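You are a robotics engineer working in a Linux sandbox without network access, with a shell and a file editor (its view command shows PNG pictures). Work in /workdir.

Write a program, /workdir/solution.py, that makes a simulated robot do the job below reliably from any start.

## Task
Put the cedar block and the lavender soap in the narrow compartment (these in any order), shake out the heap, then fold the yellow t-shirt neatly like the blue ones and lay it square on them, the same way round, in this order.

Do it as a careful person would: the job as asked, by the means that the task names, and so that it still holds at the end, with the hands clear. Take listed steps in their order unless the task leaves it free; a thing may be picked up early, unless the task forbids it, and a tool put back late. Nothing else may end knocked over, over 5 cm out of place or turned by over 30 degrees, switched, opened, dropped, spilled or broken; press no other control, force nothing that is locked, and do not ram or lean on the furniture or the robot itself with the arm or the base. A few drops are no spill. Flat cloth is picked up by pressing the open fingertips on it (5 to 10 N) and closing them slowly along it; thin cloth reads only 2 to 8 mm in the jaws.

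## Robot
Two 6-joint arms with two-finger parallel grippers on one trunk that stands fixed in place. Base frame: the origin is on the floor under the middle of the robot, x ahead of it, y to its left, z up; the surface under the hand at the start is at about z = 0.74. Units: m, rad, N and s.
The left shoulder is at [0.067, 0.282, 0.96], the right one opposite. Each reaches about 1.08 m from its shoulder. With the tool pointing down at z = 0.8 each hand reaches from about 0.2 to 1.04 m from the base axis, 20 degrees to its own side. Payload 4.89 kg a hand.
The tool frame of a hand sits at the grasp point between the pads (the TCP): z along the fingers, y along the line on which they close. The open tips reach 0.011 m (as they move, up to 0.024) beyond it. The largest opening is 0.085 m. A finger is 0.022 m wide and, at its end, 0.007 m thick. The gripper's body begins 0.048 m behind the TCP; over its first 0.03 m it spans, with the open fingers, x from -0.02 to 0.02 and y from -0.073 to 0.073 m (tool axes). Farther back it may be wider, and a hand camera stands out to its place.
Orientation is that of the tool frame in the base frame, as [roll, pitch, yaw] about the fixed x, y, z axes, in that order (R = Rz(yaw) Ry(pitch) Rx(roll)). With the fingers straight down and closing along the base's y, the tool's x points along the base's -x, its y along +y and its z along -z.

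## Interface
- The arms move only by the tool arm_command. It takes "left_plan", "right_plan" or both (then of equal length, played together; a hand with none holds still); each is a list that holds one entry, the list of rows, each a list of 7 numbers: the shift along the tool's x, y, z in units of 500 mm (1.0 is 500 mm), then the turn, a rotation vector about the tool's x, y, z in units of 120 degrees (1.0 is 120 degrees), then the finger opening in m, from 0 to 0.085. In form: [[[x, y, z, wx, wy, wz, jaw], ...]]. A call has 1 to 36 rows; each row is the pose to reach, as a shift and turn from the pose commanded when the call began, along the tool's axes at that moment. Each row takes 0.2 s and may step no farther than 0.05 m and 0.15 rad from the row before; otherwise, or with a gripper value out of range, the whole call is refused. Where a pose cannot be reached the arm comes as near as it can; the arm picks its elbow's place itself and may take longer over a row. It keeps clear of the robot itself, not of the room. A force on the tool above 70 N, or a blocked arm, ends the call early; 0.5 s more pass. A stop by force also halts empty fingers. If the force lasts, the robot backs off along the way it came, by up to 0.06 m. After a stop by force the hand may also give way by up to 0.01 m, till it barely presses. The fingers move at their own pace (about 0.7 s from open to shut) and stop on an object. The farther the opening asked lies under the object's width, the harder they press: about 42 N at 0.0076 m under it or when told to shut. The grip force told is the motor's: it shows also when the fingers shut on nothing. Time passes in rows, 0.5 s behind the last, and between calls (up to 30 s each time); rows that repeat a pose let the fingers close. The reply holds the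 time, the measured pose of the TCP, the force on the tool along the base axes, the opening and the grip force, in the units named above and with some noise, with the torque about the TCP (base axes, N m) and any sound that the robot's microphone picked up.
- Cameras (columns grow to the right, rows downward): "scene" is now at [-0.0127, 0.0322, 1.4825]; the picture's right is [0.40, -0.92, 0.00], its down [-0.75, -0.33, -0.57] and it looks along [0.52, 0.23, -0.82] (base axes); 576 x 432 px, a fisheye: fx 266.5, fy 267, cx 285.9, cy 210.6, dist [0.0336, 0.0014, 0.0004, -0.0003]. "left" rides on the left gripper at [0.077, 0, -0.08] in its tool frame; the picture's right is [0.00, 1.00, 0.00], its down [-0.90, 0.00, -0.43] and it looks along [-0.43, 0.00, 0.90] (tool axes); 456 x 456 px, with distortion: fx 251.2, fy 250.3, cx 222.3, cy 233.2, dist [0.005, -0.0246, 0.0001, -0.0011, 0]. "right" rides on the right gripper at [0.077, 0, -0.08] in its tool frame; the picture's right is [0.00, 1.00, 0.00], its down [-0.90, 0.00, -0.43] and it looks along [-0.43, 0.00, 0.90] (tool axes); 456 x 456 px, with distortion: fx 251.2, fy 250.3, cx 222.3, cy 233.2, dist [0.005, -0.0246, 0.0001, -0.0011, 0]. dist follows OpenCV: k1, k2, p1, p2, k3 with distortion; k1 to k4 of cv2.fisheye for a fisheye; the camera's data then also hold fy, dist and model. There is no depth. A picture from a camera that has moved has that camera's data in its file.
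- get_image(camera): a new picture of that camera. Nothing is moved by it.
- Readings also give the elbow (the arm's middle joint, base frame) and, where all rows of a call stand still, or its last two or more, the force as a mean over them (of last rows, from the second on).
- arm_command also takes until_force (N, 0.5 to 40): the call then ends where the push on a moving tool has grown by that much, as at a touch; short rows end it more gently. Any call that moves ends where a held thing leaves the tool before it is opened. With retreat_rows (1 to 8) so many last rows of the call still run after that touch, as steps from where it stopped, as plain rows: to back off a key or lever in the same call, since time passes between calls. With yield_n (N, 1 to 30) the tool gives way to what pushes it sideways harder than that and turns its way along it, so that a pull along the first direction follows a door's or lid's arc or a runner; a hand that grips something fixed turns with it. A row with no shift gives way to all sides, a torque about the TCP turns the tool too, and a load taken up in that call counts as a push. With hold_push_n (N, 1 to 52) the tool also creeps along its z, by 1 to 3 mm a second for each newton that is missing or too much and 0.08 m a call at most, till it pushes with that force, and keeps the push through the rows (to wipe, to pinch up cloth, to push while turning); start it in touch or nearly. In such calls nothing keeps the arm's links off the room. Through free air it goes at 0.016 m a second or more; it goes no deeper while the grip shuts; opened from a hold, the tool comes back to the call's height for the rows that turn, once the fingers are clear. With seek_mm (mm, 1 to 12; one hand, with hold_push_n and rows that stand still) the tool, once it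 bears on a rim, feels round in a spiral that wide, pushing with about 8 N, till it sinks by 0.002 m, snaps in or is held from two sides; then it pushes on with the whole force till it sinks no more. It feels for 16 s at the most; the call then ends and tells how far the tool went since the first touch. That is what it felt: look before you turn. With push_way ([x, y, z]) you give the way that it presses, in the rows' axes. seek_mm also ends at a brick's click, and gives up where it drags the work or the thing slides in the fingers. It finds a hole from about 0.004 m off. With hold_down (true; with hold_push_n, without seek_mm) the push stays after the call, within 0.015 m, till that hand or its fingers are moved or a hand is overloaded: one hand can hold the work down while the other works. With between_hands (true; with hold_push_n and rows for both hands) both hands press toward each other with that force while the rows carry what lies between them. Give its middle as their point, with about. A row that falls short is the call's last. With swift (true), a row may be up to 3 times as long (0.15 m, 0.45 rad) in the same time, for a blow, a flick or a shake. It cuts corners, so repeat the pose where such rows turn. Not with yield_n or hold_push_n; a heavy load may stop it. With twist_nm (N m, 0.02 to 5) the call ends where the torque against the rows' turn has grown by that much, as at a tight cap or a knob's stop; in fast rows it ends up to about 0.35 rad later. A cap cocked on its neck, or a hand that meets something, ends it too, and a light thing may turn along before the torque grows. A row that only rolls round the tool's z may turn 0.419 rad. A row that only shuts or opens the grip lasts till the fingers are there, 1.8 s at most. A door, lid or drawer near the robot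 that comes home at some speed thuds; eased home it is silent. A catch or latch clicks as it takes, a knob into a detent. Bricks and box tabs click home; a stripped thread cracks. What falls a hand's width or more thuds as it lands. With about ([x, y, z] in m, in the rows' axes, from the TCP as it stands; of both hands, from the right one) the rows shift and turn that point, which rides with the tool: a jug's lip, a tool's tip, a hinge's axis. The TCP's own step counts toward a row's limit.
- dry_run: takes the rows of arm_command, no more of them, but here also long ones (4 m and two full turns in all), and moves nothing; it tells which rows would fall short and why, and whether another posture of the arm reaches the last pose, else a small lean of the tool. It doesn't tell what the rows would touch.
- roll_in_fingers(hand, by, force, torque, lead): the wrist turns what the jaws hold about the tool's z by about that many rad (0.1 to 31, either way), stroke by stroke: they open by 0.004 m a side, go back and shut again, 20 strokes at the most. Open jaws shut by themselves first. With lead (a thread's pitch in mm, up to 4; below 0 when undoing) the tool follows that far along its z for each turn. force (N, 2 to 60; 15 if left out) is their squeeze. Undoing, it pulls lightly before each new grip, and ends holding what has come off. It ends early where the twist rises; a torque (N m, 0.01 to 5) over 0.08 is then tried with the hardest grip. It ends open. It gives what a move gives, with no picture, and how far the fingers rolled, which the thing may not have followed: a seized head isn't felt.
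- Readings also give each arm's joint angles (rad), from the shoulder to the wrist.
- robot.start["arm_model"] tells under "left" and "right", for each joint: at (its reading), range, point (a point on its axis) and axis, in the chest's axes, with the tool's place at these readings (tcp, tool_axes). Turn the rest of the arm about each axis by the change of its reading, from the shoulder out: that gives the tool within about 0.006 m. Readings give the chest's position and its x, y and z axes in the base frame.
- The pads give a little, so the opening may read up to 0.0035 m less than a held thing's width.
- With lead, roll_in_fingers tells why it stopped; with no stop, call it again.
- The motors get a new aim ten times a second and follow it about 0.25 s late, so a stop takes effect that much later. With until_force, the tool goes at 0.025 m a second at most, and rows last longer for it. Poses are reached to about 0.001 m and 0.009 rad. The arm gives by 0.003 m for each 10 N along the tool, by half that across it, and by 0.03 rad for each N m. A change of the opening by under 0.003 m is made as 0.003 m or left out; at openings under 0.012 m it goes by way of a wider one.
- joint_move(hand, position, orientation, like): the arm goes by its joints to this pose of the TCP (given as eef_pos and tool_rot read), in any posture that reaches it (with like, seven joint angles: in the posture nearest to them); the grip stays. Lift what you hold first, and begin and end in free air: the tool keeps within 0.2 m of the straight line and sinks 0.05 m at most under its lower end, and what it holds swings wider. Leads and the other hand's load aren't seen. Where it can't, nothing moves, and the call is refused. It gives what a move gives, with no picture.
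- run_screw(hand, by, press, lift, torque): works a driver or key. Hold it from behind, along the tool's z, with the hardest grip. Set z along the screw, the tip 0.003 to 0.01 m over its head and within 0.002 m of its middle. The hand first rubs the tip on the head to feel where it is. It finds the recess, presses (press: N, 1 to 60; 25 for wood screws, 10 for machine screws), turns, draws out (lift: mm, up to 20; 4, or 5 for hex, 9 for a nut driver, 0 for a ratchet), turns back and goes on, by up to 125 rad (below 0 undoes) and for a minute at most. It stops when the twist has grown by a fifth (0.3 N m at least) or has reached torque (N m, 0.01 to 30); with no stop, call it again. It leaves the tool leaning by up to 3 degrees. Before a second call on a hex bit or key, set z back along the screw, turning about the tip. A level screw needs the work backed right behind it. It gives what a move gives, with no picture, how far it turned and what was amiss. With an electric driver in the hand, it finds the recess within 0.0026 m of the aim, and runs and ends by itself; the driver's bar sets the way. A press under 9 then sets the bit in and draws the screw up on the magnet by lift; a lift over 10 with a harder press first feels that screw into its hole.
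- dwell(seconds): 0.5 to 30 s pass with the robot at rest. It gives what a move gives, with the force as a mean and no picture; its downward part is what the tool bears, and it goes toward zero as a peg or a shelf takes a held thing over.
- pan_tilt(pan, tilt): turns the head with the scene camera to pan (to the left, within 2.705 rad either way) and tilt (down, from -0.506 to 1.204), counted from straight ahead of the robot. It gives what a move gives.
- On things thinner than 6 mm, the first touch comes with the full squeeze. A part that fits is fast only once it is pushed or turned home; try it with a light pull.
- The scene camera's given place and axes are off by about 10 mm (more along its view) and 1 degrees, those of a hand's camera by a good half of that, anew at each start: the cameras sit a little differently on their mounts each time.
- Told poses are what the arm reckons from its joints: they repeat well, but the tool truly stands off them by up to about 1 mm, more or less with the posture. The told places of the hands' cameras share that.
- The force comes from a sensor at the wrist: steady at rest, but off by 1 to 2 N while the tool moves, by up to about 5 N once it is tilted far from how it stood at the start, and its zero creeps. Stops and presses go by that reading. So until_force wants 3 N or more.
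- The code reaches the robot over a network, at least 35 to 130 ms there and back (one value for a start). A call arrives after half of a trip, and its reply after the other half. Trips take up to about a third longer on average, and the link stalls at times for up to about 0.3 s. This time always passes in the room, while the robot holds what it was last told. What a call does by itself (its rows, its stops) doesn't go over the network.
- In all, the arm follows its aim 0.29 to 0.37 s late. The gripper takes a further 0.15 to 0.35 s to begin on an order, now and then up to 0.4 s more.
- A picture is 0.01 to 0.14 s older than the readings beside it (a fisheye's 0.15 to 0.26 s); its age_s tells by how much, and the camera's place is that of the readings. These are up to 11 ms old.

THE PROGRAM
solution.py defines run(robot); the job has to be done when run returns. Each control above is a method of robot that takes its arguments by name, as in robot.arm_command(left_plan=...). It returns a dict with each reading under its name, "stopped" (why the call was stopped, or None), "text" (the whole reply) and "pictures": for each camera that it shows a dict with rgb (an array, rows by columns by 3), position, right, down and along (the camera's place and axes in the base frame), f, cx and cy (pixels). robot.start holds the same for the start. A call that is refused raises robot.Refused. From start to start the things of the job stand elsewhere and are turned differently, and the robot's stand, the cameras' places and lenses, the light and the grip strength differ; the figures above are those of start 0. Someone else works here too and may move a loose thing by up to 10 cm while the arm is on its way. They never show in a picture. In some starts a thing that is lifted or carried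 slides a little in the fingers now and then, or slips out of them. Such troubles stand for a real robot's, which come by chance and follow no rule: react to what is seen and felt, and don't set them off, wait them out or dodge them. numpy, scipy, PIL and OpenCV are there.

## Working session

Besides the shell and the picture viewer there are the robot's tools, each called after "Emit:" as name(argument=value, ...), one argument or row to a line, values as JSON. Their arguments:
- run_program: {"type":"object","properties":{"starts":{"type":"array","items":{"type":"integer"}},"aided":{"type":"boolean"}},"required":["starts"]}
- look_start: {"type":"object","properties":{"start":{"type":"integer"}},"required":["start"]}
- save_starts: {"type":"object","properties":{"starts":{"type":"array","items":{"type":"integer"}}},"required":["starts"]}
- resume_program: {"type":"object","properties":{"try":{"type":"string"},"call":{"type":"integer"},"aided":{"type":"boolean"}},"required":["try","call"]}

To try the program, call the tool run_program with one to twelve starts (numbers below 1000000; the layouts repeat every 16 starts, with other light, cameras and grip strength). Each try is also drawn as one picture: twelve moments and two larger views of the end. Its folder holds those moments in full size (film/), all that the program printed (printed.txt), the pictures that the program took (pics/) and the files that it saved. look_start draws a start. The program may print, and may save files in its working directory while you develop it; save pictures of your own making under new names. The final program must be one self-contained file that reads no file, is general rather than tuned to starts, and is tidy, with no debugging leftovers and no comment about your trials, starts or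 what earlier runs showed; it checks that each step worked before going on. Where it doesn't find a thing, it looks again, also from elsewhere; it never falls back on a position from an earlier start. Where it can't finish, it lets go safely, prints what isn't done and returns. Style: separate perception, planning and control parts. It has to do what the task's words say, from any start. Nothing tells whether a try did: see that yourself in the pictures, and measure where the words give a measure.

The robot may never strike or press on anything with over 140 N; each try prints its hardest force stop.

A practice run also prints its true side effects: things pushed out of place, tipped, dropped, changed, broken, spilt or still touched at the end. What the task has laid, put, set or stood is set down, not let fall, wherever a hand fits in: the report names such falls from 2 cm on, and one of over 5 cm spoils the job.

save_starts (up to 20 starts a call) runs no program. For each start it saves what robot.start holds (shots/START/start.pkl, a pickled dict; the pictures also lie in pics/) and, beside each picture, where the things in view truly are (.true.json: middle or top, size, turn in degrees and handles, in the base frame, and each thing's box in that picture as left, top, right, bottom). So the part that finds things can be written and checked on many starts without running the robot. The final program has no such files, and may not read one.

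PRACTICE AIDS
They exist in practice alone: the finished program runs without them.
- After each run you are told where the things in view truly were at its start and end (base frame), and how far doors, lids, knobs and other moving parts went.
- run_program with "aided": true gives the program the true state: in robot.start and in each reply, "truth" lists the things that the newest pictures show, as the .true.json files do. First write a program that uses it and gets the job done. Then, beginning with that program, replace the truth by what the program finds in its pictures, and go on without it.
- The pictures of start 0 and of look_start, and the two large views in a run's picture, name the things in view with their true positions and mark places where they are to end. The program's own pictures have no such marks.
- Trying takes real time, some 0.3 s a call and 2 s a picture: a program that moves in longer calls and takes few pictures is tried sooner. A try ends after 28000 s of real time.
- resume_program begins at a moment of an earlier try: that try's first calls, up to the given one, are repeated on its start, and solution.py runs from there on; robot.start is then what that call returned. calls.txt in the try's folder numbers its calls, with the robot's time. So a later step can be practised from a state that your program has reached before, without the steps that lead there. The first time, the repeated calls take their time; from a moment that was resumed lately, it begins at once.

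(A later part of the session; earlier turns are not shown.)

```bash
cd /workdir/src; cat d_ctl.py; cat b_see.py
```

```text
# ---------------------------------------------------------------------------------------------
# Control
# ---------------------------------------------------------------------------------------------

class Arms:
    """Moves the hands, and tells by Trouble when a move did not go as asked."""

    def __init__(self, robot):
        self.robot = robot
        self.state = dict(robot.start)
        self.opening = {hand: min(OPEN, self.gap(hand)) for hand in HANDS}

    def clock(self):
        return self.state["clock"]

    def gap(self, hand):
        return self.state[hand + "_finger_gap"]

    def holds(self, hand):
        return self.gap(hand) > 0.0012 and self.opening[hand] < max(self.gap(hand) - 0.006, 0.001)

    def aims(self):
        """Where the hands are now."""
        aims = {}
        for hand in HANDS:
            axes = Rotation.from_euler("xyz", self.state[hand + "_tool_rot"]).as_matrix()
            aims[hand] = Aim(self.state[hand + "_eef_pos"] + TIP * axes[:, 2], axes, self.opening[hand])
        return aims

    def picture(self, camera):
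        reply = self.robot.get_image(camera=camera)
        self.state.update(reply)
        return reply["pictures"][camera]

    def turn_head(self, pan, tilt):
        self.state.update(self.robot.pan_tilt(pan=pan, tilt=tilt))

    @staticmethod
    def command(now, aim):
        shift = (aim.tip - TIP * aim.axes[:, 2]) - (now.tip - TIP * now.axes[:, 2])
        twist = Rotation.from_matrix(now.axes.T @ aim.axes).as_rotvec()
        return [*map(float, shift @ now.axes / 0.5), *map(float, twist / np.radians(120)),
                float(np.clip(aim.opening, 0, OPEN))]

    def play(self, rows, hands, **options):
        """Sends rows to the robot; returns why it stopped early, or None."""
        for first in range(0, len(rows), 36):
            now, part = self.aims(), rows[first:first + 36]
            plans = {hand + "_plan": [[self.command(now[hand], row[hand]) for row in part]] for hand in hands}
            try:
                self.state.update(self.robot.arm_command(**plans, **options))
            except self.robot.Refused as refusal:
                raise Trouble(f"a move was refused ({refusal})")
            self.opening.update({hand: part[-1][hand].opening for hand in hands})
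            if self.state["stopped"]:
                return self.state["stopped"]
        return None

    def move(self, *legs, step=STEP, swift=False):
        rows = rows_through(self.aims(), legs, step, swift)
        if least_room(rows) < 0:
            raise Trouble("the hands would meet")
        hands = [hand for hand in HANDS if any(hand in leg for leg in legs)]
        stopped = self.play(rows, hands, **({"swift": True} if swift else {}))
        if stopped:
            raise Trouble(stopped)
        if any(np.linalg.norm(self.aims()[hand].tip - rows[-1][hand].tip) > 0.025 for hand in hands):
            raise Trouble("a hand did not get to its place")

    def travel(self, goals):
        self.move(*free_way(self.aims(), goals))

    def sink(self, hand, height, force=6):
        """Lowers a hand until it touches; returns how far above the height it came to rest."""
        now = self.aims()
        rows = rows_through(now, [{hand: Aim(at_height(now[hand].tip, height))}], 0.004)
        stopped = self.play(rows, [hand], until_force=force)
        if stopped and "left the tool" in stopped:
            raise Trouble(stopped)
        return self.aims()[hand].tip[2] - height

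    def set_jaws(self, openings):
        self.move({hand: Aim(opening=opening) for hand, opening in openings.items()})

    def push_through(self, rows, hands, force):
        stopped = self.play(rows, hands, hold_push_n=force)
        if stopped:
            raise Trouble(stopped)

    def press(self, aims, force):
        """Brings fingertips down on the cloth."""
        self.travel(hovering(aims))
        self.move(shifted(aims, 0.05 * UP), aims)
        self.push_through([self.aims()] * 6, aims, force)

    def pinch(self, grips):
        """Presses both hands' open fingertips on the cloth and closes them along it."""
        self.press(grips, 7)
        self.push_through([{hand: aim._replace(opening=0.0) for hand, aim in self.aims().items()}], HANDS, 7)
        self.check_hold()

    def stroke(self, aims, ways):
        """Presses fingertips on the cloth, slides them along it and lifts them."""
        self.press(aims, 5)
        now = self.aims()
        rows = rows_through(now, [{hand: Aim(now[hand].tip + way) for hand, way in ways.items()}], 0.008)
        self.push_through(rows + rows[-1:], aims, 5)
        self.move({hand: Aim(self.aims()[hand].tip + 0.1 * UP) for hand in aims})

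    def check_hold(self):
        for hand in HANDS:
            if not self.holds(hand):
                raise Trouble(f"the {hand} hand holds no cloth")

    def carry(self, legs, **options):
        self.move(*legs, **options)
        self.check_hold()

    def draw(self, hand, way):
        """Moves one hand along a way, but no farther than the cloth gives; returns whether it pulled."""
        now = self.aims()
        stopped = self.play(rows_through(now, [{hand: Aim(now[hand].tip + way)}], 0.005), [hand], until_force=3)
        if stopped and "left the tool" in stopped:
            raise Trouble(stopped)
        self.check_hold()
        return bool(stopped)

    def spread(self, span):
        """Moves the right hand so far from the left, or until the cloth is nearly taut; returns their distance."""
        def between():
            return self.aims()["right"].tip - self.aims()["left"].tip
        if self.draw("right", span * unit(between()) - between()):
            self.move({"right": Aim(self.aims()["right"].tip - 0.025 * unit(between()))})
        return np.linalg.norm(between())

    def release(self, opening, away, hands=HANDS):
        """Opens hands and draws them off the cloth, first along it and then upward."""
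        self.move({hand: Aim(self.aims()[hand].tip + 0.004 * UP, None, opening) for hand in hands})
        now = {hand: self.aims()[hand] for hand in hands}
        self.move(shifted(now, away), shifted(now, away + 0.08 * UP))

    def let_go(self, scene):
        """Sets down whatever the hands still hold and raises them."""
        holding = [hand for hand in HANDS if self.holds(hand)]
        cloth = [hand for hand in holding if self.gap(hand) < 0.015]
        if cloth:
            self.play(rows_through(self.aims(), set_cloth_down(self.aims(), cloth, scene)), HANDS)
        for hand in set(holding) - set(cloth):
            self.sink(hand, TABLE)
        now = {hand: aim._replace(opening=min(OPEN, max(self.gap(hand) + 0.012, 0.04)))
               for hand, aim in self.aims().items()}
        raised = {hand: aim._replace(tip=at_height(aim.tip, max(aim.tip[2], 0.92))) for hand, aim in now.items()}
        for leg in (now, raised):
            self.play(rows_through(self.aims(), [leg]), HANDS)


# ---------------------------------------------------------------------------------------------
# Perception
# ---------------------------------------------------------------------------------------------

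# Tests on a pixel's red/green and blue/green ratios, each relative to that of the table top,
# and on its brightness.
COLOURS = {
    "yellow": lambda red, blue, light: (blue < 0.395 * (1 + red)) & (red < 1.17),
    "print": lambda red, blue, light: (red > np.interp(light, (160, 200), (1.22, 1.1))) & (blue < 1.05),
    "blue": lambda red, blue, light: (red < 0.87) & (blue > 1.14),
    "not wood": lambda red, blue, light: blue > 1.09,
    "glare": lambda red, blue, light: (blue > 1.12) & (light > 215),
    "cedar block": lambda red, blue, light: ((red > np.interp(light * (blue > 0.85), (160, 205), (1.19, 1.09)))
                                             & (blue < 1.12)),
    "lavender soap": lambda red, blue, light: (red * blue > 1.24) & (blue > 1.2) & (red > 0.92),
}
WOOD = np.array([1.055, 0.84])      # the table top's ratios relative to those of grey


def hue(colours):
    return (colours[..., ::2] + 1.0) / (colours[..., 1:2] + 1.0)


def camera_axes(picture):
    return np.array([picture["right"], picture["down"], picture["along"]], float).T


def feature_rays(picture):
    """Directions in camera axes, and descriptors, of a hand camera's keypoints."""
    grey = cv2.createCLAHE(3.0, (6, 6)).apply(cv2.cvtColor(picture["rgb"], cv2.COLOR_RGB2GRAY))
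    sift = cv2.SIFT_create(1500, contrastThreshold=0.015, enable_precise_upscale=True)
    keys, descriptors = sift.detectAndCompute(grey, None)
    lens = np.array([[picture["f"], 0, picture["cx"]], [0, picture["fy"], picture["cy"]], [0, 0, 1]])
    pixels = np.array([key.pt for key in keys]).reshape(-1, 1, 2)
    flat = cv2.undistortPoints(pixels, lens, np.array(picture["dist"], float)).reshape(-1, 2)
    rays = np.c_[flat, np.ones(len(flat))]
    return rays / np.linalg.norm(rays, axis=1, keepdims=True), descriptors


def calibrate(pictures):
    """The shift and turn of a hand camera on its mount that make matched rays meet."""
    features = [feature_rays(picture) for picture in pictures]
    pairs, rays = [], []
    for i, j in itertools.combinations(range(len(pictures)), 2):
        for best, second in cv2.BFMatcher().knnMatch(features[i][1], features[j][1], k=2):
            if best.distance < 0.78 * second.distance:
                pairs.append((i, j))
                rays.append((features[i][0][best.queryIdx], features[j][0][best.trainIdx]))
    rays = np.array(rays)
    axes = np.array([camera_axes(picture) for picture in pictures])[np.array(pairs)]
    places = np.array([picture["position"] for picture in pictures])[np.array(pairs)]

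    def misses(mount):
        """The angle by which the two rays of each match miss, and how far ahead they cross."""
        first, second = np.einsum("nkij,nkj->kni", axes @ turn(mount[3:]), rays)
        baseline = np.diff(places + axes @ mount[:3], axis=1)[:, 0]
        normal = np.cross(first, second)
        sine = np.linalg.norm(normal, axis=1) + 1e-9
        ranges = [np.sum(np.cross(baseline, ray) * normal, axis=1) / sine ** 2 for ray in (second, first)]
        return np.sum(baseline * normal, axis=1) / sine / (np.hypot(*ranges) + 1e-9), np.minimum(*ranges)

    mount, spread = np.zeros(6), np.array([0.004] * 3 + [0.007] * 3)
    for gate in (0.04, 0.012, 0.005):
        miss, ahead = misses(mount)
        good = (np.abs(miss) < gate) & (ahead > 0.15) & (ahead < 2)
        mount = least_squares(lambda m: np.r_[misses(m)[0][good] / 0.002, m / spread], mount,
                              loss="soft_l1", x_scale=spread).x
    return mount


class View:
    """A picture with its camera's corrected place and the table's colour in it."""

    def __init__(self, picture, mount=np.zeros(6)):
        self.picture = picture
        self.position = picture["position"] + camera_axes(picture) @ mount[:3]
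        self.axes = camera_axes(picture) @ turn(mount[3:])
        self.balance = self.table_hue()

    def table_hue(self):
        if self.picture["model"] == "fisheye":      # the table is the brighter half of what lies ahead
            ahead = self.colours(Grid(BASE, (0.4, 1.0), (-0.3, 0.5), 0.01).points(TABLE)).reshape(-1, 3)
            guess = np.median(hue(ahead[ahead[:, 1] >= np.median(ahead[:, 1])]), axis=0)
        else:                                       # the grey gripper is the darkest part of the lowest rows
            lowest = self.picture["rgb"][-60:].reshape(-1, 3)
            guess = hue(lowest[lowest[:, 1] <= np.percentile(lowest[:, 1], 30)].mean(axis=0)) * WOOD
        pixels = self.picture["rgb"][::2, ::2].reshape(-1, 3)
        wood = np.all(np.abs(hue(pixels) - guess) < 0.06, axis=1) & (pixels[:, 1] > 120) & (pixels[:, 0] < 253)
        return np.median(hue(pixels[wood]), axis=0) if wood.sum() > 500 else guess

    def project(self, points):
        x, y, z = np.moveaxis((points - self.position) @ self.axes, -1, 0)
        k = self.picture["dist"]
        if self.picture["model"] == "fisheye":
            radius = np.hypot(x, y) + 1e-12
            angle = np.arctan2(radius, z)
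            scale = angle * np.polyval([k[3], k[2], k[1], k[0], 1], angle ** 2) / radius
            u, v = x * scale, y * scale
        else:
            x, y = x / np.maximum(z, 1e-4), y / np.maximum(z, 1e-4)
            square = np.minimum(x * x + y * y, 2.5)
            scale = np.polyval([k[4], k[1], k[0], 1], square)
            u = x * scale + 2 * k[2] * x * y + k[3] * (square + 2 * x * x)
            v = y * scale + 2 * k[3] * x * y + k[2] * (square + 2 * y * y)
        return self.picture["f"] * u + self.picture["cx"], self.picture["fy"] * v + self.picture["cy"]

    def colours(self, points):
        """The colours seen at a grid of points; black outside the picture."""
        columns, rows = (np.clip(pixel, -9, 9999).astype(np.float32) for pixel in self.project(points))
        seen = cv2.remap(self.picture["rgb"], columns, rows, cv2.INTER_LINEAR)
        return cv2.GaussianBlur(seen.astype(float), (0, 0), 0.8)

    def shows(self, colour, points):
        seen = self.colours(points)
        red, blue = np.moveaxis(hue(seen) / self.balance, -1, 0)
        return COLOURS[colour](red, blue, seen[..., 1]) & (seen[..., 1] > 55)

    def behind_fingers(self, points):
        """Whether a hand's open fingers may hide these points from its camera."""
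        x, y, z = np.moveaxis((points - self.position) @ self.axes, -1, 0)
        return (np.abs(x) > 0.25 * z) & (y > 0.16 * z + 0.7 * np.maximum(np.abs(x) - 0.55 * z, 0))


class Grid:
    """A level raster, to see a part of the table as from straight above."""

    def __init__(self, frame, xs, ys, pitch=0.002):
        self.x, self.y = np.meshgrid(np.arange(*xs, pitch), np.arange(*ys, pitch))
        self.frame, self.pitch = frame, pitch

    def points(self, z):
        return self.frame.at(self.x, self.y, z)

    def mask(self, views, colour, heights):
        """The cells that have this colour in all of the views and at all of the heights."""
        return np.all([view.shows(colour, self.points(z)) for view in views for z in heights], axis=0)

    def blobs(self, mask, thinnest=0.006):
        """The mask's patches with their holes filled, largest first."""
        brush = np.ones((round(thinnest / self.pitch) | 1,) * 2, np.uint8)
        mask = cv2.morphologyEx(mask.astype(np.uint8), cv2.MORPH_OPEN, brush)
        contours = cv2.findContours(mask, cv2.RETR_EXTERNAL, cv2.CHAIN_APPROX_NONE)[0]
        flat = self.points(TABLE)
        return [Blob(flat[cv2.drawContours(np.zeros_like(mask), [contour], 0, 1, -1) > 0],
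                     flat[contour[:, 0, 1], contour[:, 0, 0]], self.pitch)
                for contour in sorted(contours, key=cv2.contourArea, reverse=True)[:12]]


class Blob:
    """A patch of one colour: its cells and its outline, in the base frame."""

    def __init__(self, cells, outline, pitch):
        self.cells, self.outline, self.pitch = cells, outline, pitch
< truncated lines 310-343 >
...olid = cv2.morphologyEx(mask.astype(np.uint8), cv2.MORPH_OPEN, np.ones((3, 3)))
    for contour in cv2.findContours(solid, cv2.RETR_EXTERNAL, cv2.CHAIN_APPROX_SIMPLE)[0]:
        if 12 < max(cv2.boundingRect(contour)[2:]) < 100:
            patch = cv2.fillConvexPoly(np.zeros_like(solid), cv2.convexHull(contour), 1) > 0
            filled |= patch & (sure[patch].mean() > 0.1)
    return filled


def find_roughly(view):
    """Middles of the yellow heap and of the blue pile beside it, from the head camera."""
    grid = Grid(BASE, (0.2, 1.15), (-0.6, 0.6), 0.004)
    heaps = [blob for blob in grid.blobs(grid.mask([view], "yellow", [TRAY_RIM]), 0.03) if blob.area > 0.012]
    piles = [blob for blob in grid.blobs(grid.mask([view], "blue", [PILE_TOP]), 0.03) if 0.025 < blob.area < 0.08]
    if not heaps or not piles:
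        return None
    return heaps[0].middle, min(piles, key=lambda blob: np.linalg.norm(blob.middle - heaps[0].middle)).middle


def find_pile(view, near):
    """The top shirt of the blue pile, y toward its collar."""
    grid = Grid(Frame(near, 0.0), (-0.25, 0.25), (-0.25, 0.25), 0.001)
    boxes = [blob.box() for blob in grid.blobs(grid.mask([view], "blue", [PILE_TOP - 0.004]), 0.011)]
    if not boxes or not (0.15 < boxes[0].size[1] and boxes[0].size[0] < 0.28):
        return None
    pile = Frame(boxes[0].origin, boxes[0].angle - np.pi / 2, boxes[0].size[::-1])
    top = Grid(pile, (-0.05, 0.05), (0.022 - pile.size[1] / 2, pile.size[1] / 2 - 0.022))
    shade = np.log(view.colours(top.points(PILE_TOP))[..., 1] + 1)
    seams = (shade - cv2.GaussianBlur(shade, (0, 0), 3)) ** 2
    collar_ahead = seams[top.y > 0.04].mean() > seams[top.y < -0.04].mean()
    return pile if collar_ahead else pile.shifted(0, 0, np.pi)


def find_tray(view, pile):
    """The tray's outer rectangle, y from the narrow compartment to the wide one, and the narrow one."""
    grid = Grid(pile, (-0.25, 0.25), (-0.28, 0.28), 0.001)
    mask = grid.mask([view], "not wood", [TRAY_FLOOR]) & ~view.behind_fingers(grid.points(TRAY_FLOOR))
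    floors = grid.blobs(mask, 0.011)
    wide = [blob for blob in floors if blob.area > 0.04 and pile.distance(blob.middle) < 0]
    narrow = [blob for blob in floors if 0.2 < blob.box().size[0] < 0.3 and 0.03 < blob.box().size[1] < 0.08]
    if not wide or not narrow:
        return None
    floor = Blob(wide[0].cells, np.vstack([wide[0].outline, narrow[0].outline]), grid.pitch).box()
    if abs(floor.size[1] - narrow[0].box().size[0]) > 0.012 or floor.size[0] > 0.36:
        return None
    angle = floor.angle + np.pi * ((wide[0].middle - narrow[0].middle) @ floor.ex < 0) - np.pi / 2
    tray = Frame(floor.origin, angle, floor.size[::-1] + 2 * TRAY_WALL)
    # The divider hides a strip of the narrow floor; its top edge shows where that floor ends.
    seen_to = np.percentile(tray.local(narrow[0].outline)[:, 1], 80)
    eye = tray.local(view.position)[1]
    ends = seen_to + max(eye - seen_to, 0) * (TRAY_RIM - TRAY_FLOOR) / (view.position[2] - TRAY_FLOOR)
    begins = -floor.size[0] / 2
    return tray, Frame(tray.at(0, (begins + ends) / 2), angle, (floor.size[1], ends - begins))


def find_table_edge(view, tray):
    """Axes on the table's near edge: x along it, zero at the tray's middle, and y into the table."""
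    grid = Grid(tray, (-0.62, -0.16), (-0.36, -0.13))
    green = view.colours(grid.points(TABLE))[..., 1]
    rise = np.clip(green[2:] - green[:-2], 0, 20) * (cv2.erode(green, np.ones((9, 9)))[1:-1] > 80)
    xs, columns = grid.x[0], np.arange(green.shape[1])

    def strength(line):
        rows = np.round((np.polyval(line, xs) - grid.y[1, 0]) / grid.pitch).astype(int)
        return rise[np.clip(rows, 0, len(rise) - 1), columns].mean()

    line = max(itertools.product(np.arange(-0.14, 0.14, 0.005), np.arange(-0.3, -0.15, 0.002)), key=strength)
    return tray.shifted(0, line[1], np.arctan(line[0])) if strength(line) > 5 else None


def find_block(view, name, scene, near, reach):
    """The footprint of a block within reach of a point: what its top and its foot have in common."""
    grid = Grid(Frame(near, 0.0), (-reach, reach), (-reach, reach), 0.001)
    along, inward = np.moveaxis(scene.edge.local(grid.points(TABLE)), -1, 0)
    footprint = (inward > 0.004) & (along < scene.tray.size[0] / 2)
    on_wood = scene.tray.distance(grid.points(TABLE)) > 0
    for z in scene.floor_at(near) + np.array([0.003, BLOCK_HEIGHT - 0.002]):
        coloured = grid.mask([view], name, [z])
        shining = grid.mask([view], "glare", [z]) & on_wood & (name == "lavender soap")
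        footprint &= convex_patches(coloured | shining, coloured)
    for blob in grid.blobs(footprint, 0.008):
        box = blob.box()
        if 0.043 < box.size[0] < 0.066 and 0.016 < box.size[1] < 0.048 and blob.area > 0.65 * box.size.prod():
            return box
    return None


def find_shirt(views, scene):
    """The yellow shirt on the table. Several views from different sides trim off what stands high."""
    grid = Grid(scene.edge, (-0.74, -0.1), (-0.04, 0.6))
    mask = grid.mask(views, "yellow", [TABLE + 0.005]) & (scene.tray.distance(grid.points(TABLE)) > 0.006)
    blobs = grid.blobs(mask)
    return blobs[0] if blobs and blobs[0].area > 0.012 else None


def find_packet(view, pile):
    """The yellow shirt on the pile."""
    grid = Grid(pile, (-0.2, 0.2), (-0.22, 0.22))
    blobs = grid.blobs(grid.mask([view], "yellow", [PILE_TOP + 0.012]), 0.014)
    return blobs[0] if blobs and blobs[0].area > 0.012 else None


def find_print(view, shirt, height=TABLE + 0.005):
    """The middle of the print on the shirt's front, if it can be seen."""
    grid = Grid(Frame(shirt.middle, 0.0), (-0.25, 0.25), (-0.25, 0.25))
    for spot in grid.blobs(grid.mask([view], "print", [height]), 0.01):
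        if spot.area < 0.004 and np.linalg.norm(shirt.cells - spot.middle, axis=1).min() < 0.004:
            return spot.middle
    return None


def find_pose(shirt, pitch=0.005):
    """The axes, from hem to neck, in which the flat shirt's shape fits best; None unless it lies open."""
    def drawn(points, size):
        line, body = np.zeros((2, size, size), np.float32)
        polygon = [np.round(points[:, :2] / pitch + size / 2).astype(np.int32)]
        return cv2.polylines(line, polygon, True, 1), cv2.fillPoly(body, polygon, 1)

    def fit(angle):
        line, body = drawn(Frame((0, 0), angle).shifted(-SHIRT_LENGTH / 2, 0).at(*shape.T), 120)
        score = (cv2.matchTemplate(near_edge, line, cv2.TM_CCORR) / line.sum()
                 + cv2.matchTemplate(cloth, body, cv2.TM_CCORR) / cloth.sum())
        _, best, _, place = cv2.minMaxLoc(score)
        return best, Frame(shirt.middle[:2] + (np.array(place) - 25) * pitch, angle).shifted(-SHIRT_LENGTH / 2, 0)

    if shirt.area < 0.1:
        return None
    shape = np.vstack([HALF_SHIRT, HALF_SHIRT[::-1] * [1, -1]])
    edge, cloth = drawn(shirt.outline - shirt.middle, 170)
    near_edge = np.exp(-0.2 * cv2.distanceTransform(np.uint8(edge == 0), cv2.DIST_L2, 3) ** 2)
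    return max(map(fit, np.radians(np.arange(0, 360, 4))), key=lambda entry: entry[0])[1]


def likely_ends(shirt):
    """Pairs of points to hold the shirt up by, those most likely to open it first."""
    corners, pose = shirt.outline[shirt.hull()], find_pose(shirt)
    ranked = sorted(itertools.combinations(corners, 2), key=lambda pair: -math.dist(*pair))
    if math.dist(*ranked[0]) > 0.36:    # drawn out, its far ends lie diagonally; hem and sides are 0.3 m long
        coarse = cv2.approxPolyDP(corners[:, None, :2].astype(np.float32), 0.03, True)[:, 0]
        coarse = [at_height(corner, TABLE) for corner in coarse]
        ranked = sorted(zip(coarse, np.roll(coarse, 1, axis=0)), key=lambda pair: abs(math.dist(*pair) - 0.3)) + ranked
    if pose:                            # open, it is best held by the cuffs, or else by the hem
        ranked = [[shirt.nearest(pose.at(x, side * y)) for side in (-1, 1)] for x, y in HALF_SHIRT[[3, 0]]] + ranked
    pairs = []
    for pair in ranked:
        is_new = all(max(min(math.dist(tip, end) for end in other) for tip in pair) > 0.08 for other in pairs)
        if is_new and math.dist(*pair) > 0.1:
            pairs.append(pair)

    def on_end(tip, other):
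        depth, aside = Frame(tip, heading_of(other - tip)).local(shirt.cells).T
        cells = shirt.cells[(np.abs(depth - 0.018) < 0.002) & (np.abs(aside) < 0.04)]
        return cells.mean(axis=0) if len(cells) else tip

    return [sorted([on_end(*pair), on_end(*pair[::-1])], key=lambda point: -point[1]) for pair in pairs[:8]]


def some(cells):
    if not len(cells):
        raise Trouble("a part of the shirt does not show")
    return cells


def full_length(y):
    """The length of the smooth shirt at this distance from its axis."""
    return SHIRT_LENGTH - np.interp(abs(y), (0, 0.052, 0.16), (0.012, 0, 0.05))


class Outline:
    """A shirt that lies with its collar end toward the tray, in its own axes: x from the hem, y across."""

    def __init__(self, blob, edge):
        self.blob = blob
        self.place(edge)
        for _ in range(3):      # the hem and the sides next to it stand at right angles
            points = self.frame.local(blob.outline) @ [1, 1j]
            chords = (np.roll(points, 4) - np.roll(points, -4))[points.real < 0.12]
            self.place(self.frame.shifted(0, 0, np.angle(np.sum(chords ** 4)) / 4))
        self.neck = self.find_neck()

    def place(self, frame):
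        """Takes these axes, moved along their x to the hem."""
        x, y = frame.local(self.blob.cells).T
        lanes = np.linspace(*np.percentile(y[x < x.min() + 0.15], [15, 85]), 15)
        hem = np.median([x[np.abs(y - lane) < 0.003].min(initial=1.0) for lane in lanes])
        self.frame, self.x, self.y = frame.shifted(hem, 0), x - hem, y
        self.length = self.x.max()

    def centre_on_neck(self, unfolded):
        """Lays the x axis through the middles of neck and hem, the latter reckoned from the unfolded sides."""
        hem = self.frame.at(0, np.mean([self.flank(side) - side * HALF_BODY for side in unfolded]))
        self.place(Frame(hem, self.frame.angle if self.neck is None else heading_of(self.neck - hem)))
        return self

    def centre_on_sides(self):
        """Lays the x axis midway between the two sides."""
        stations = np.linspace(0.04, self.length - 0.06, 20)
        slope, offset = np.polyfit(stations, [(self.side(x, -1) + self.side(x, 1)) / 2 for x in stations], 1)
        self.place(self.frame.shifted(0, offset, np.arctan(slope)))
        return self

    def side(self, x, side):
        """The y of the near (-1) or far (1) edge."""
        return side * np.max(side * some(self.y[np.abs(self.x - x) < 0.004]))

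    def flank(self, side):
        """The y of a side next to the hem."""
        return np.median([self.side(x, side) for x in np.linspace(0.04, 0.1, 7)])

    def lane(self, y, beyond=0.0):
        """The x of the cells at this y."""
        return some(self.x[(np.abs(self.y - y) < 0.003) & (self.x > beyond)])

    def top(self, y):
        """The x of the upper edge, at the lower side of a finger's width."""
        return min(self.lane(y + aside).max() for aside in (-0.006, 0, 0.006))

    def width(self, x):
        return self.side(x, 1) - self.side(x, -1)

    def axis(self):
        return (self.flank(-1) + self.flank(1)) / 2

    def shortfall(self, side, lanes=(0.052, 0.08, 0.11)):
        """How much shorter a half of the shirt is than it would be without pleats, at these distances from its axis."""
        return np.mean([full_length(y) - np.ptp(self.lane(self.axis() + side * y, -1.0)) for y in lanes])

    def is_straight(self, side):
        """Whether a side runs straight from the hem to the shoulder, with no sleeve standing out."""
        xs = np.linspace(0.04, 0.35, 16)
        ys = [self.side(x, side) for x in xs]
        return np.ptp(ys - np.polyval(np.polyfit(xs, ys, 1), xs)) < 0.02

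    def lies_askew(self):
        """Whether the shirt lies open, but not with its neck the way of these axes."""
        pose = find_pose(self.blob)
        return pose is not None and abs(wrap(pose.angle - self.frame.angle)) > 0.6

    def expect(self, narrowest, widest):
        """Makes sure that the shirt lies at its full length, and that its body is of such a width."""
        widths = [self.width(x) for x in (0.1, 0.16, 0.22)]
        if self.length < SHIRT_LENGTH - 0.04 or min(widths) < narrowest or np.median(widths) > widest:
            raise Trouble("the shirt does not lie as it should for the next fold")
        return self

    def shows_hem(self):
        """Whether the end away from the tray is straight, square to the sides and as wide as the hem."""
        if self.length < 0.18 or not 0.2 < self.width(0.08) < 0.345:
            return False
        hem = [self.lane(self.flank(-1) + y, -1.0).min() for y in np.linspace(0.05, 0.19, 7)]
        near = [self.side(x, -1) - self.flank(-1) for x in (0.05, 0.07, 0.09)]
        return np.abs(hem).max() < 0.025 and np.abs(near).max() < 0.012

    def find_neck(self):
        """The point between the two tips of the neckline, if they show at the outline's end."""
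        corners = self.blob.outline[self.blob.hull()]
        for first, second in zip(corners, np.roll(corners, -1, axis=0)):
            middle, chord = (first + second) / 2, second - first
            if (0.075 < abs(chord @ self.frame.ey) < 0.14 and abs(chord @ self.frame.ex) < 0.04
                    and self.frame.local(middle)[0] > self.length - 0.025
                    and np.linalg.norm(self.blob.outline - middle, axis=1).min() > 0.006):
                return middle
        return None


def packet_faults(view, pile):
    """What keeps the yellow shirt on the pile from being neat, in words."""
    packet = find_packet(view, pile)
    if packet is None:
        return ["is not on the pile"]
    points = pile.local(packet.outline)
    beyond = np.array([-points.min(axis=0), points.max(axis=0)]) - (pile.size / 2 + PILE_ROUNDING)
    spot = find_print(view, packet, PILE_TOP + 0.025)
    checks = {f"sticks out by {beyond.max():.3f} m": beyond.max() > 0.016,
              f"ends {-beyond.min():.3f} m short of an edge": beyond.min() < -0.025,
              "is not square": packet.area < 0.8 * np.ptp(points, axis=0).prod(),
              "does not show its front in the middle": spot is None or abs(pile.local(spot)[0]) > 0.025}
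    return [fault for fault, found in checks.items() if found]


def shoulder_width(shirt, frame, side):
    """From the neckline's tip to the fold beside it, in a shirt that lies roughly along these axes."""
    x, y = (frame.local(shirt.cells) * [1, side]).T
    tip = np.argmax(np.where((y > -0.014) & (y < 0.085), x, -np.inf))
    edge = [y[np.abs(x - x[tip] + down) < 0.003].max(initial=y[tip]) for down in (0.05, 0.06, 0.07)]
    return np.median(edge) - y[tip]
```

```bash
cd /workdir/src; sed -n 150,190p b_see.py; sed -n 298,325p c_plan.py; cat hook.py | head -130; cat /workdir/dev/fin.py
```

```text
    """A patch of one colour: its cells and its outline, in the base frame."""

    def __init__(self, cells, outline, pitch):
        self.cells, self.outline, self.pitch = cells, outline, pitch
        self.area = len(cells) * pitch ** 2
        self.middle = cells.mean(axis=0)

    def box(self):
        """The smallest rectangle round it, x along its length."""
        centre, size, degrees = cv2.minAreaRect(self.outline[:, :2].astype(np.float32))
        angle = np.radians(degrees + 90 * (size[1] > size[0]))
        return Frame(centre, angle, np.sort(size)[::-1] + self.pitch / 2)

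    def hull(self):
        """Indices of the outline's convex corners, in the outline's order."""
        return np.sort(cv2.convexHull(self.outline[:, :2].astype(np.float32), returnPoints=False)[:, 0])

    def nearest(self, point):
        return self.outline[np.argmin(np.linalg.norm(self.outline - point, axis=1))]

    def distance(self, points):
        """Distance from the outline."""
        return np.linalg.norm(np.asarray(points)[..., None, :2] - self.outline[:, :2], axis=-1).min(axis=-1)


class Scene(namedtuple("Scene", "pile tray compartment edge")):
    """The frames of the things that stay where they are."""

    def floor_at(self, point):
        if self.pile.distance(point) < 0:
            return PILE_TOP
        return TRAY_FLOOR if self.tray.distance(point) < 0 else TABLE


def convex_patches(mask, sure):
    """The mask's small patches that have a fair share of sure cells, filled out to their convex hulls."""
    filled = np.zeros(mask.shape, bool)
    solid = cv2.morphologyEx(mask.astype(np.uint8), cv2.MORPH_OPEN, np.ones((3, 3)))
    for contour in cv2.findContours(solid, cv2.RETR_EXTERNAL, cv2.CHAIN_APPROX_SIMPLE)[0]:
        if 12 < max(cv2.boundingRect(contour)[2:]) < 100:
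            patch = cv2.fillConvexPoly(np.zeros_like(solid), cv2.convexHull(contour), 1) > 0
FOLD_AT = (0.082, 0.106)    # where the sides are turned, from the axis: at the hem and at the shoulders
SHOULDER = 0.04         # from the neckline's tip to the fold beside it
CORNER_OPENING = 0.044  # of the fingers that pinch the folded shoulders
CORNER_DEPTH = 0.032    # of the lower finger, from the shoulder's edge
SPREAD = 1.04           # of the held shoulders, to keep the cloth between them straight
SAG = 0.004             # by which the hanging shirt gives toward the side that was folded first


def shake(aims, height, strokes=3):
    """Swift legs that toss what hangs from the hands."""
    return [shifted(aims, height * UP), aims] * strokes + [aims] * 2


def next_move(outline, front_showing, done):
    """What brings the shirt nearer to lying open, smooth and face down after these moves; None once it does."""
    last = done[-1]
    since = list(itertools.takewhile(lambda move: move != "ends", done[::-1]))
    if outline.blob.area < 0.07 or outline.lies_askew() or (last in ("ends", "failed") and not outline.shows_hem()):
        return "ends"
    again = "side" if since.count("side") < 4 and since.count("failed") < 3 else "ends"
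    if last in ("ends", "failed", "turn", "drag"):
        return again
    if front_showing:
        return "turn"
    if outline.width(0.12) < 0.275:
        return again
    if outline.neck is None:    # it is tucked under, and stroking would roll it in farther
        return "drag"


# ======== development hook (not part of the final program) ========
import time as _time, traceback as _tb, sys as _sys, builtins as _b
np.set_printoptions(precision=3, suppress=True, linewidth=200)
_t0 = _time.time()
def log(*a):
    with open('log.txt', 'a') as f: _b.print(*a, file=f)
def print(*a): log('PRINT', *a); _b.print(*a)
_J = {}
def _wrap(cls, name, after=None, before=None):
    f = getattr(cls, name)
    def g(self, *a, **k):
        if before: before(self, *a, **k)
        r = f(self, *a, **k)
        if after: after(self, r, *a, **k)
        return r
    setattr(cls, name, g)
def _caller():
    return '/'.join(f.name for f in _tb.extract_stack() if hasattr(Job, f.name) and f.name not in ('attempt', '__init__', 'snap', 'look', 'seek'))
def _played(self, r, rows, hands, **o):
    s = self.state; c = _caller()
    if 'survey' in c and not r: return
    extra = [l[:160] for l in s['text'].split('\n') if not l.startswith(('left_', 'right_', 'chest', 'head', 'clock', 'stops so')) and 'allow a turn' not in l and l]
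    log(f"t={s['clock']:.1f} real={_time.time()-_t0:.0f} {c.split('/')[-1]} n={len(rows)}", o, *[f"{h[0]}:{self.aims()[h].tip} F{np.round(s[h+'_wrist_force'],0)} gap {s[h+'_finger_gap']:.4f}" for h in hands], r or '', extra or '')
_wrap(Arms, 'play', _played)
def _shirt(self, r, cam):
    sc = _J['job'].scene
    for t in self.state.get('truth', []):
        if t['name'] == 'yellow t-shirt' and sc and 'stow' not in _caller():
            F = sc.pile if sc.tray.distance(np.array(t['centre'])) < 0 else sc.edge
            log('   TRUE', _caller().split('/')[-1], *[np.r_[F.local(np.array(p)), p[2]] for p in t['own_corners'] + [t['neck']]], 'open', t['lies_open'], 'top', t['top_z'], 'corners', *F.local(np.array(t['corners']))); break
_wrap(Arms, 'picture', _shirt)
def _outline(o, r, *a):
    e = _J['job'].scene.edge
    log('   OUTLINE', _caller().split('/')[-1], 'hem', e.local(o.frame.origin), 'ang %.1f len %.3f area %.4f neck %s' % (np.degrees(wrap(o.frame.angle - e.angle)), o.length, o.blob.area, o.neck is not None and o.frame.local(o.neck)),
        *[np.array([o.side(x, s) for x in np.arange(0.02, o.length - 0.02, 0.04)]) for s in (-1, 1)])
_wrap(Outline, '__init__', _outline); _wrap(Outline, 'centre_on_neck', _outline); _wrap(Outline, 'centre_on_sides', _outline)
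_wrap(Arms, 'spread', lambda self, r, *a: log('   SPAN %.3f' % r))
_pf = packet_faults
FAULT = 0
def packet_faults(view, pile):
    global FAULT
    r = _pf(view, pile); p = find_packet(view, pile)
    if p:
        x, y = pile.local(p.outline).T
        print('Edges', np.array([x.min(), x.max(), y.min(), y.max()]), 'pile', pile.size)
    if FAULT: FAULT -= 1; return r + ['FORCED']
    return r
_lr = Arms.play
def _room(self, rows, hands, **o):
    g = least_room(rows)
    if g < 0.03: log('   ROOM %.3f' % g, _caller().split('/')[-1])
_wrap(Arms, 'play', None, _room)
_nm = next_move
def next_move(o, front, done):
    r = _nm(o, front, done); _J['done'] = done
    try: log('   MOVE', r, 'area %.3f len %.3f short %.3f %.3f hem %s front %s neck %s' % (o.blob.area, o.length, o.shortfall(-1), o.shortfall(1), o.shows_hem(), front, o.neck is not None))
    except Trouble: log('   MOVE', r)
    if DIAG and done[1:] == ['ends']: r = 'ends'
    if r is None: _b.print('moves', *done[1:])
    if r is None and LOOP: del done[1:]; _J['job'].tried_ends.clear(); r = 'ends'
    return r
FLIP = False; LOOP = False
_wrap(Job, 'shake_out', None, lambda self: self.arms.turn_head(0.05, 0.7))
_pa = pinch_aims
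def pinch_aims(p, tray):
    r = _pa(p, tray); e = _J['job'].scene.edge
    log('   PINCH', *[f"{h} {e.local(p[h].point)} twist {wrap(lean_and_heading(h, r[h])[1] - p[h].heading):.2f} tilt {np.linalg.norm(lean_and_heading(h, r[h])[0]):.2f}" for h in HANDS]); return r
_carry = Arms.carry
def _carried(self, legs, **o):
    global SLIP
    c = _caller()
    if SLIP and SLIP[0] in c:
        SLIP = (*SLIP[:2], SLIP[2] - 1)
        if SLIP[2] == 0:
            hand, SLIP = SLIP[1], None
            self.move(*legs[:len(legs) // 2 + 1], **o)
            self.set_jaws({hand: 0.03}); self.move({hand: Aim(self.aims()[hand].tip + 0.03 * UP)}); self.set_jaws({hand: 0.0}); self.check_hold()
    _carry(self, legs, **o)
    if 'lay_strip' in c and len(legs) == 11 and RELAY:
        for v in [None] + RELAY:
            if v is not None:
                _carry(self, legs[-2::-1] + legs[:1])
                globals().update({**dict(NARROW=0, YAW=0, LEAN=0), **v})
                legs = _J['strip'].lay_upper_half(_J['job'].scene.pile)
                _carry(self, legs)
            log('   RELAY', v); self.picture('left'); self.picture('right')
    elif 'lay_strip' in c or 'clear_pile' in c: self.picture('scene')
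RELAY = []
_wrap(Strip, '__init__', lambda self, r, *a: _J.update(strip=self))
class Cut(Exception): pass
def _cap(self, *a, **k):
    if self.state['clock'] > CAP: raise Cut()
CAP = 9999
_wrap(Arms, 'play', None, _cap)
_le = likely_ends
DIAG = 0
def likely_ends(shirt):
    global DIAG
    r = _le(shirt)
    if DIAG and shirt.area > 0.05:
        DIAG = 0; e = _J['job'].scene.edge; l = e.local(shirt.outline)
        a, b = shirt.outline[np.argmin(l[:, 0] + l[:, 1])], shirt.outline[np.argmax(l[:, 0] + l[:, 1])]
        r = [sorted([a + 0.025 * unit(b - a), b + 0.025 * unit(a - b)], key=lambda p: -p[1])] + r
    return r
SLIP = None
Arms.carry = _carried
def _keep(self, r):
    import pickle
    pickle.dump({'mount': self.mount, **{k: (f.origin, f.angle, f.size) for k, f in self.scene._asdict().items()}}, open('scene.pkl', 'wb'))
_wrap(Job, 'survey', _keep)
_wrap(Job, '__init__', lambda self, r, robot: _J.update(job=self))
_wrap(Job, 'grip_block', None, lambda self, name, g: log('   GRIP', name, self.blocks[name].origin, self.blocks[name].size, 'room %.3f width %.3f' % (g.room, g.width), g.offset))
_run = run
def layout(robot):
    x = np.array(robot.start['left_eef_pos'][:2] + robot.start['right_eef_pos'][:2]) if isinstance(robot.start['left_eef_pos'], list) else np.r_[robot.start['left_eef_pos'][:2], robot.start['right_eef_pos'][:2]]
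    heap, pile = find_roughly(View(robot.start['pictures']['scene']))
    for t in robot.start.get('truth', []):
        if t['name'] == 'wardrobe tray':
            return int(np.argmin(np.linalg.norm(np.array([(0.493,-0.192),(0.459,-0.234),(0.453,-0.233),(0.563,-0.12),(0.636,-0.125),(0.523,-0.163),(0.577,-0.055),(0.569,-0.212),(0.55,-0.017),(0.564,-0.043),(0.488,-0.127),(0.535,-0.153),(0.588,-0.123),(0.629,-0.127),(0.497,-0.123),(0.493,-0.112)]) - t['centre'][:2], axis=1)))
VARIANTS = {}
def run(robot):
    v = VARIANTS.get(layout(robot), {}); globals().update(v); log('VARIANT', v)
    try: _run(robot)
    except Cut: _b.print('CUT', *_J.get('done', []))
    except Exception:
        log(_tb.format_exc()); _b.print('EXC', _tb.format_exc()[-300:])
    _J['job'].arms.picture('scene')
"""fin.py RUN [start[:k]]: k-th strip view and packet, per start"""
from ev import *
import json
ims=[]
def num(f): return int(f.split('/')[-1].split('_')[0])
for a in sys.argv[2:] or [str(s) for s,_ in dirs(sys.argv[1])]:
    s,k=(a.split(':')+['0'])[:2]; d=f'/workdir/runs/{sys.argv[1]}_start{s}'
    m,sc=scene(d); fs=sorted(glob.glob(d+'/pics/*_left.png'),key=num)
    def at(p,h):
        w=S.viewpoint(p,h); P=w.tip+w.axes@S.CAMERA
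        return [f for f in fs if num(f)>40 and np.linalg.norm(np.array(json.load(open(f[:-4]+'.json'))['position'])-P)<0.012]
    pk=[f for f in at(sc.pile.origin,0.4) if S.find_packet(view(f,m),sc.pile)]
    if not pk: continue
    pk=pk[min(int(k),len(pk)-1)]
    strip=[f for f in at(sc.edge.at(-0.39,0.13),0.42) if num(f)<num(pk)][-1]
    a=td(strip,sc.edge,m,(-0.66,-0.14),(-0.02,0.26),res=0.0014,step=0)
    b=td(pk,sc.pile,m,(-0.16,0.16),(-0.15,0.15),z=0.8,res=0.00086,step=0)
    x,y=sc.pile.size/2+0.005; cv2.rectangle(b,(int((0.16-x)/0.00086),int((0.15-y)/0.00086)),(int((0.16+x)/0.00086),int((0.15+y)/0.00086)),(255,0,0),1)
    ims.append(np.vstack([a[:,:370],b[:,:370]]))
tile(ims,4 if len(ims)>6 else 3)
```

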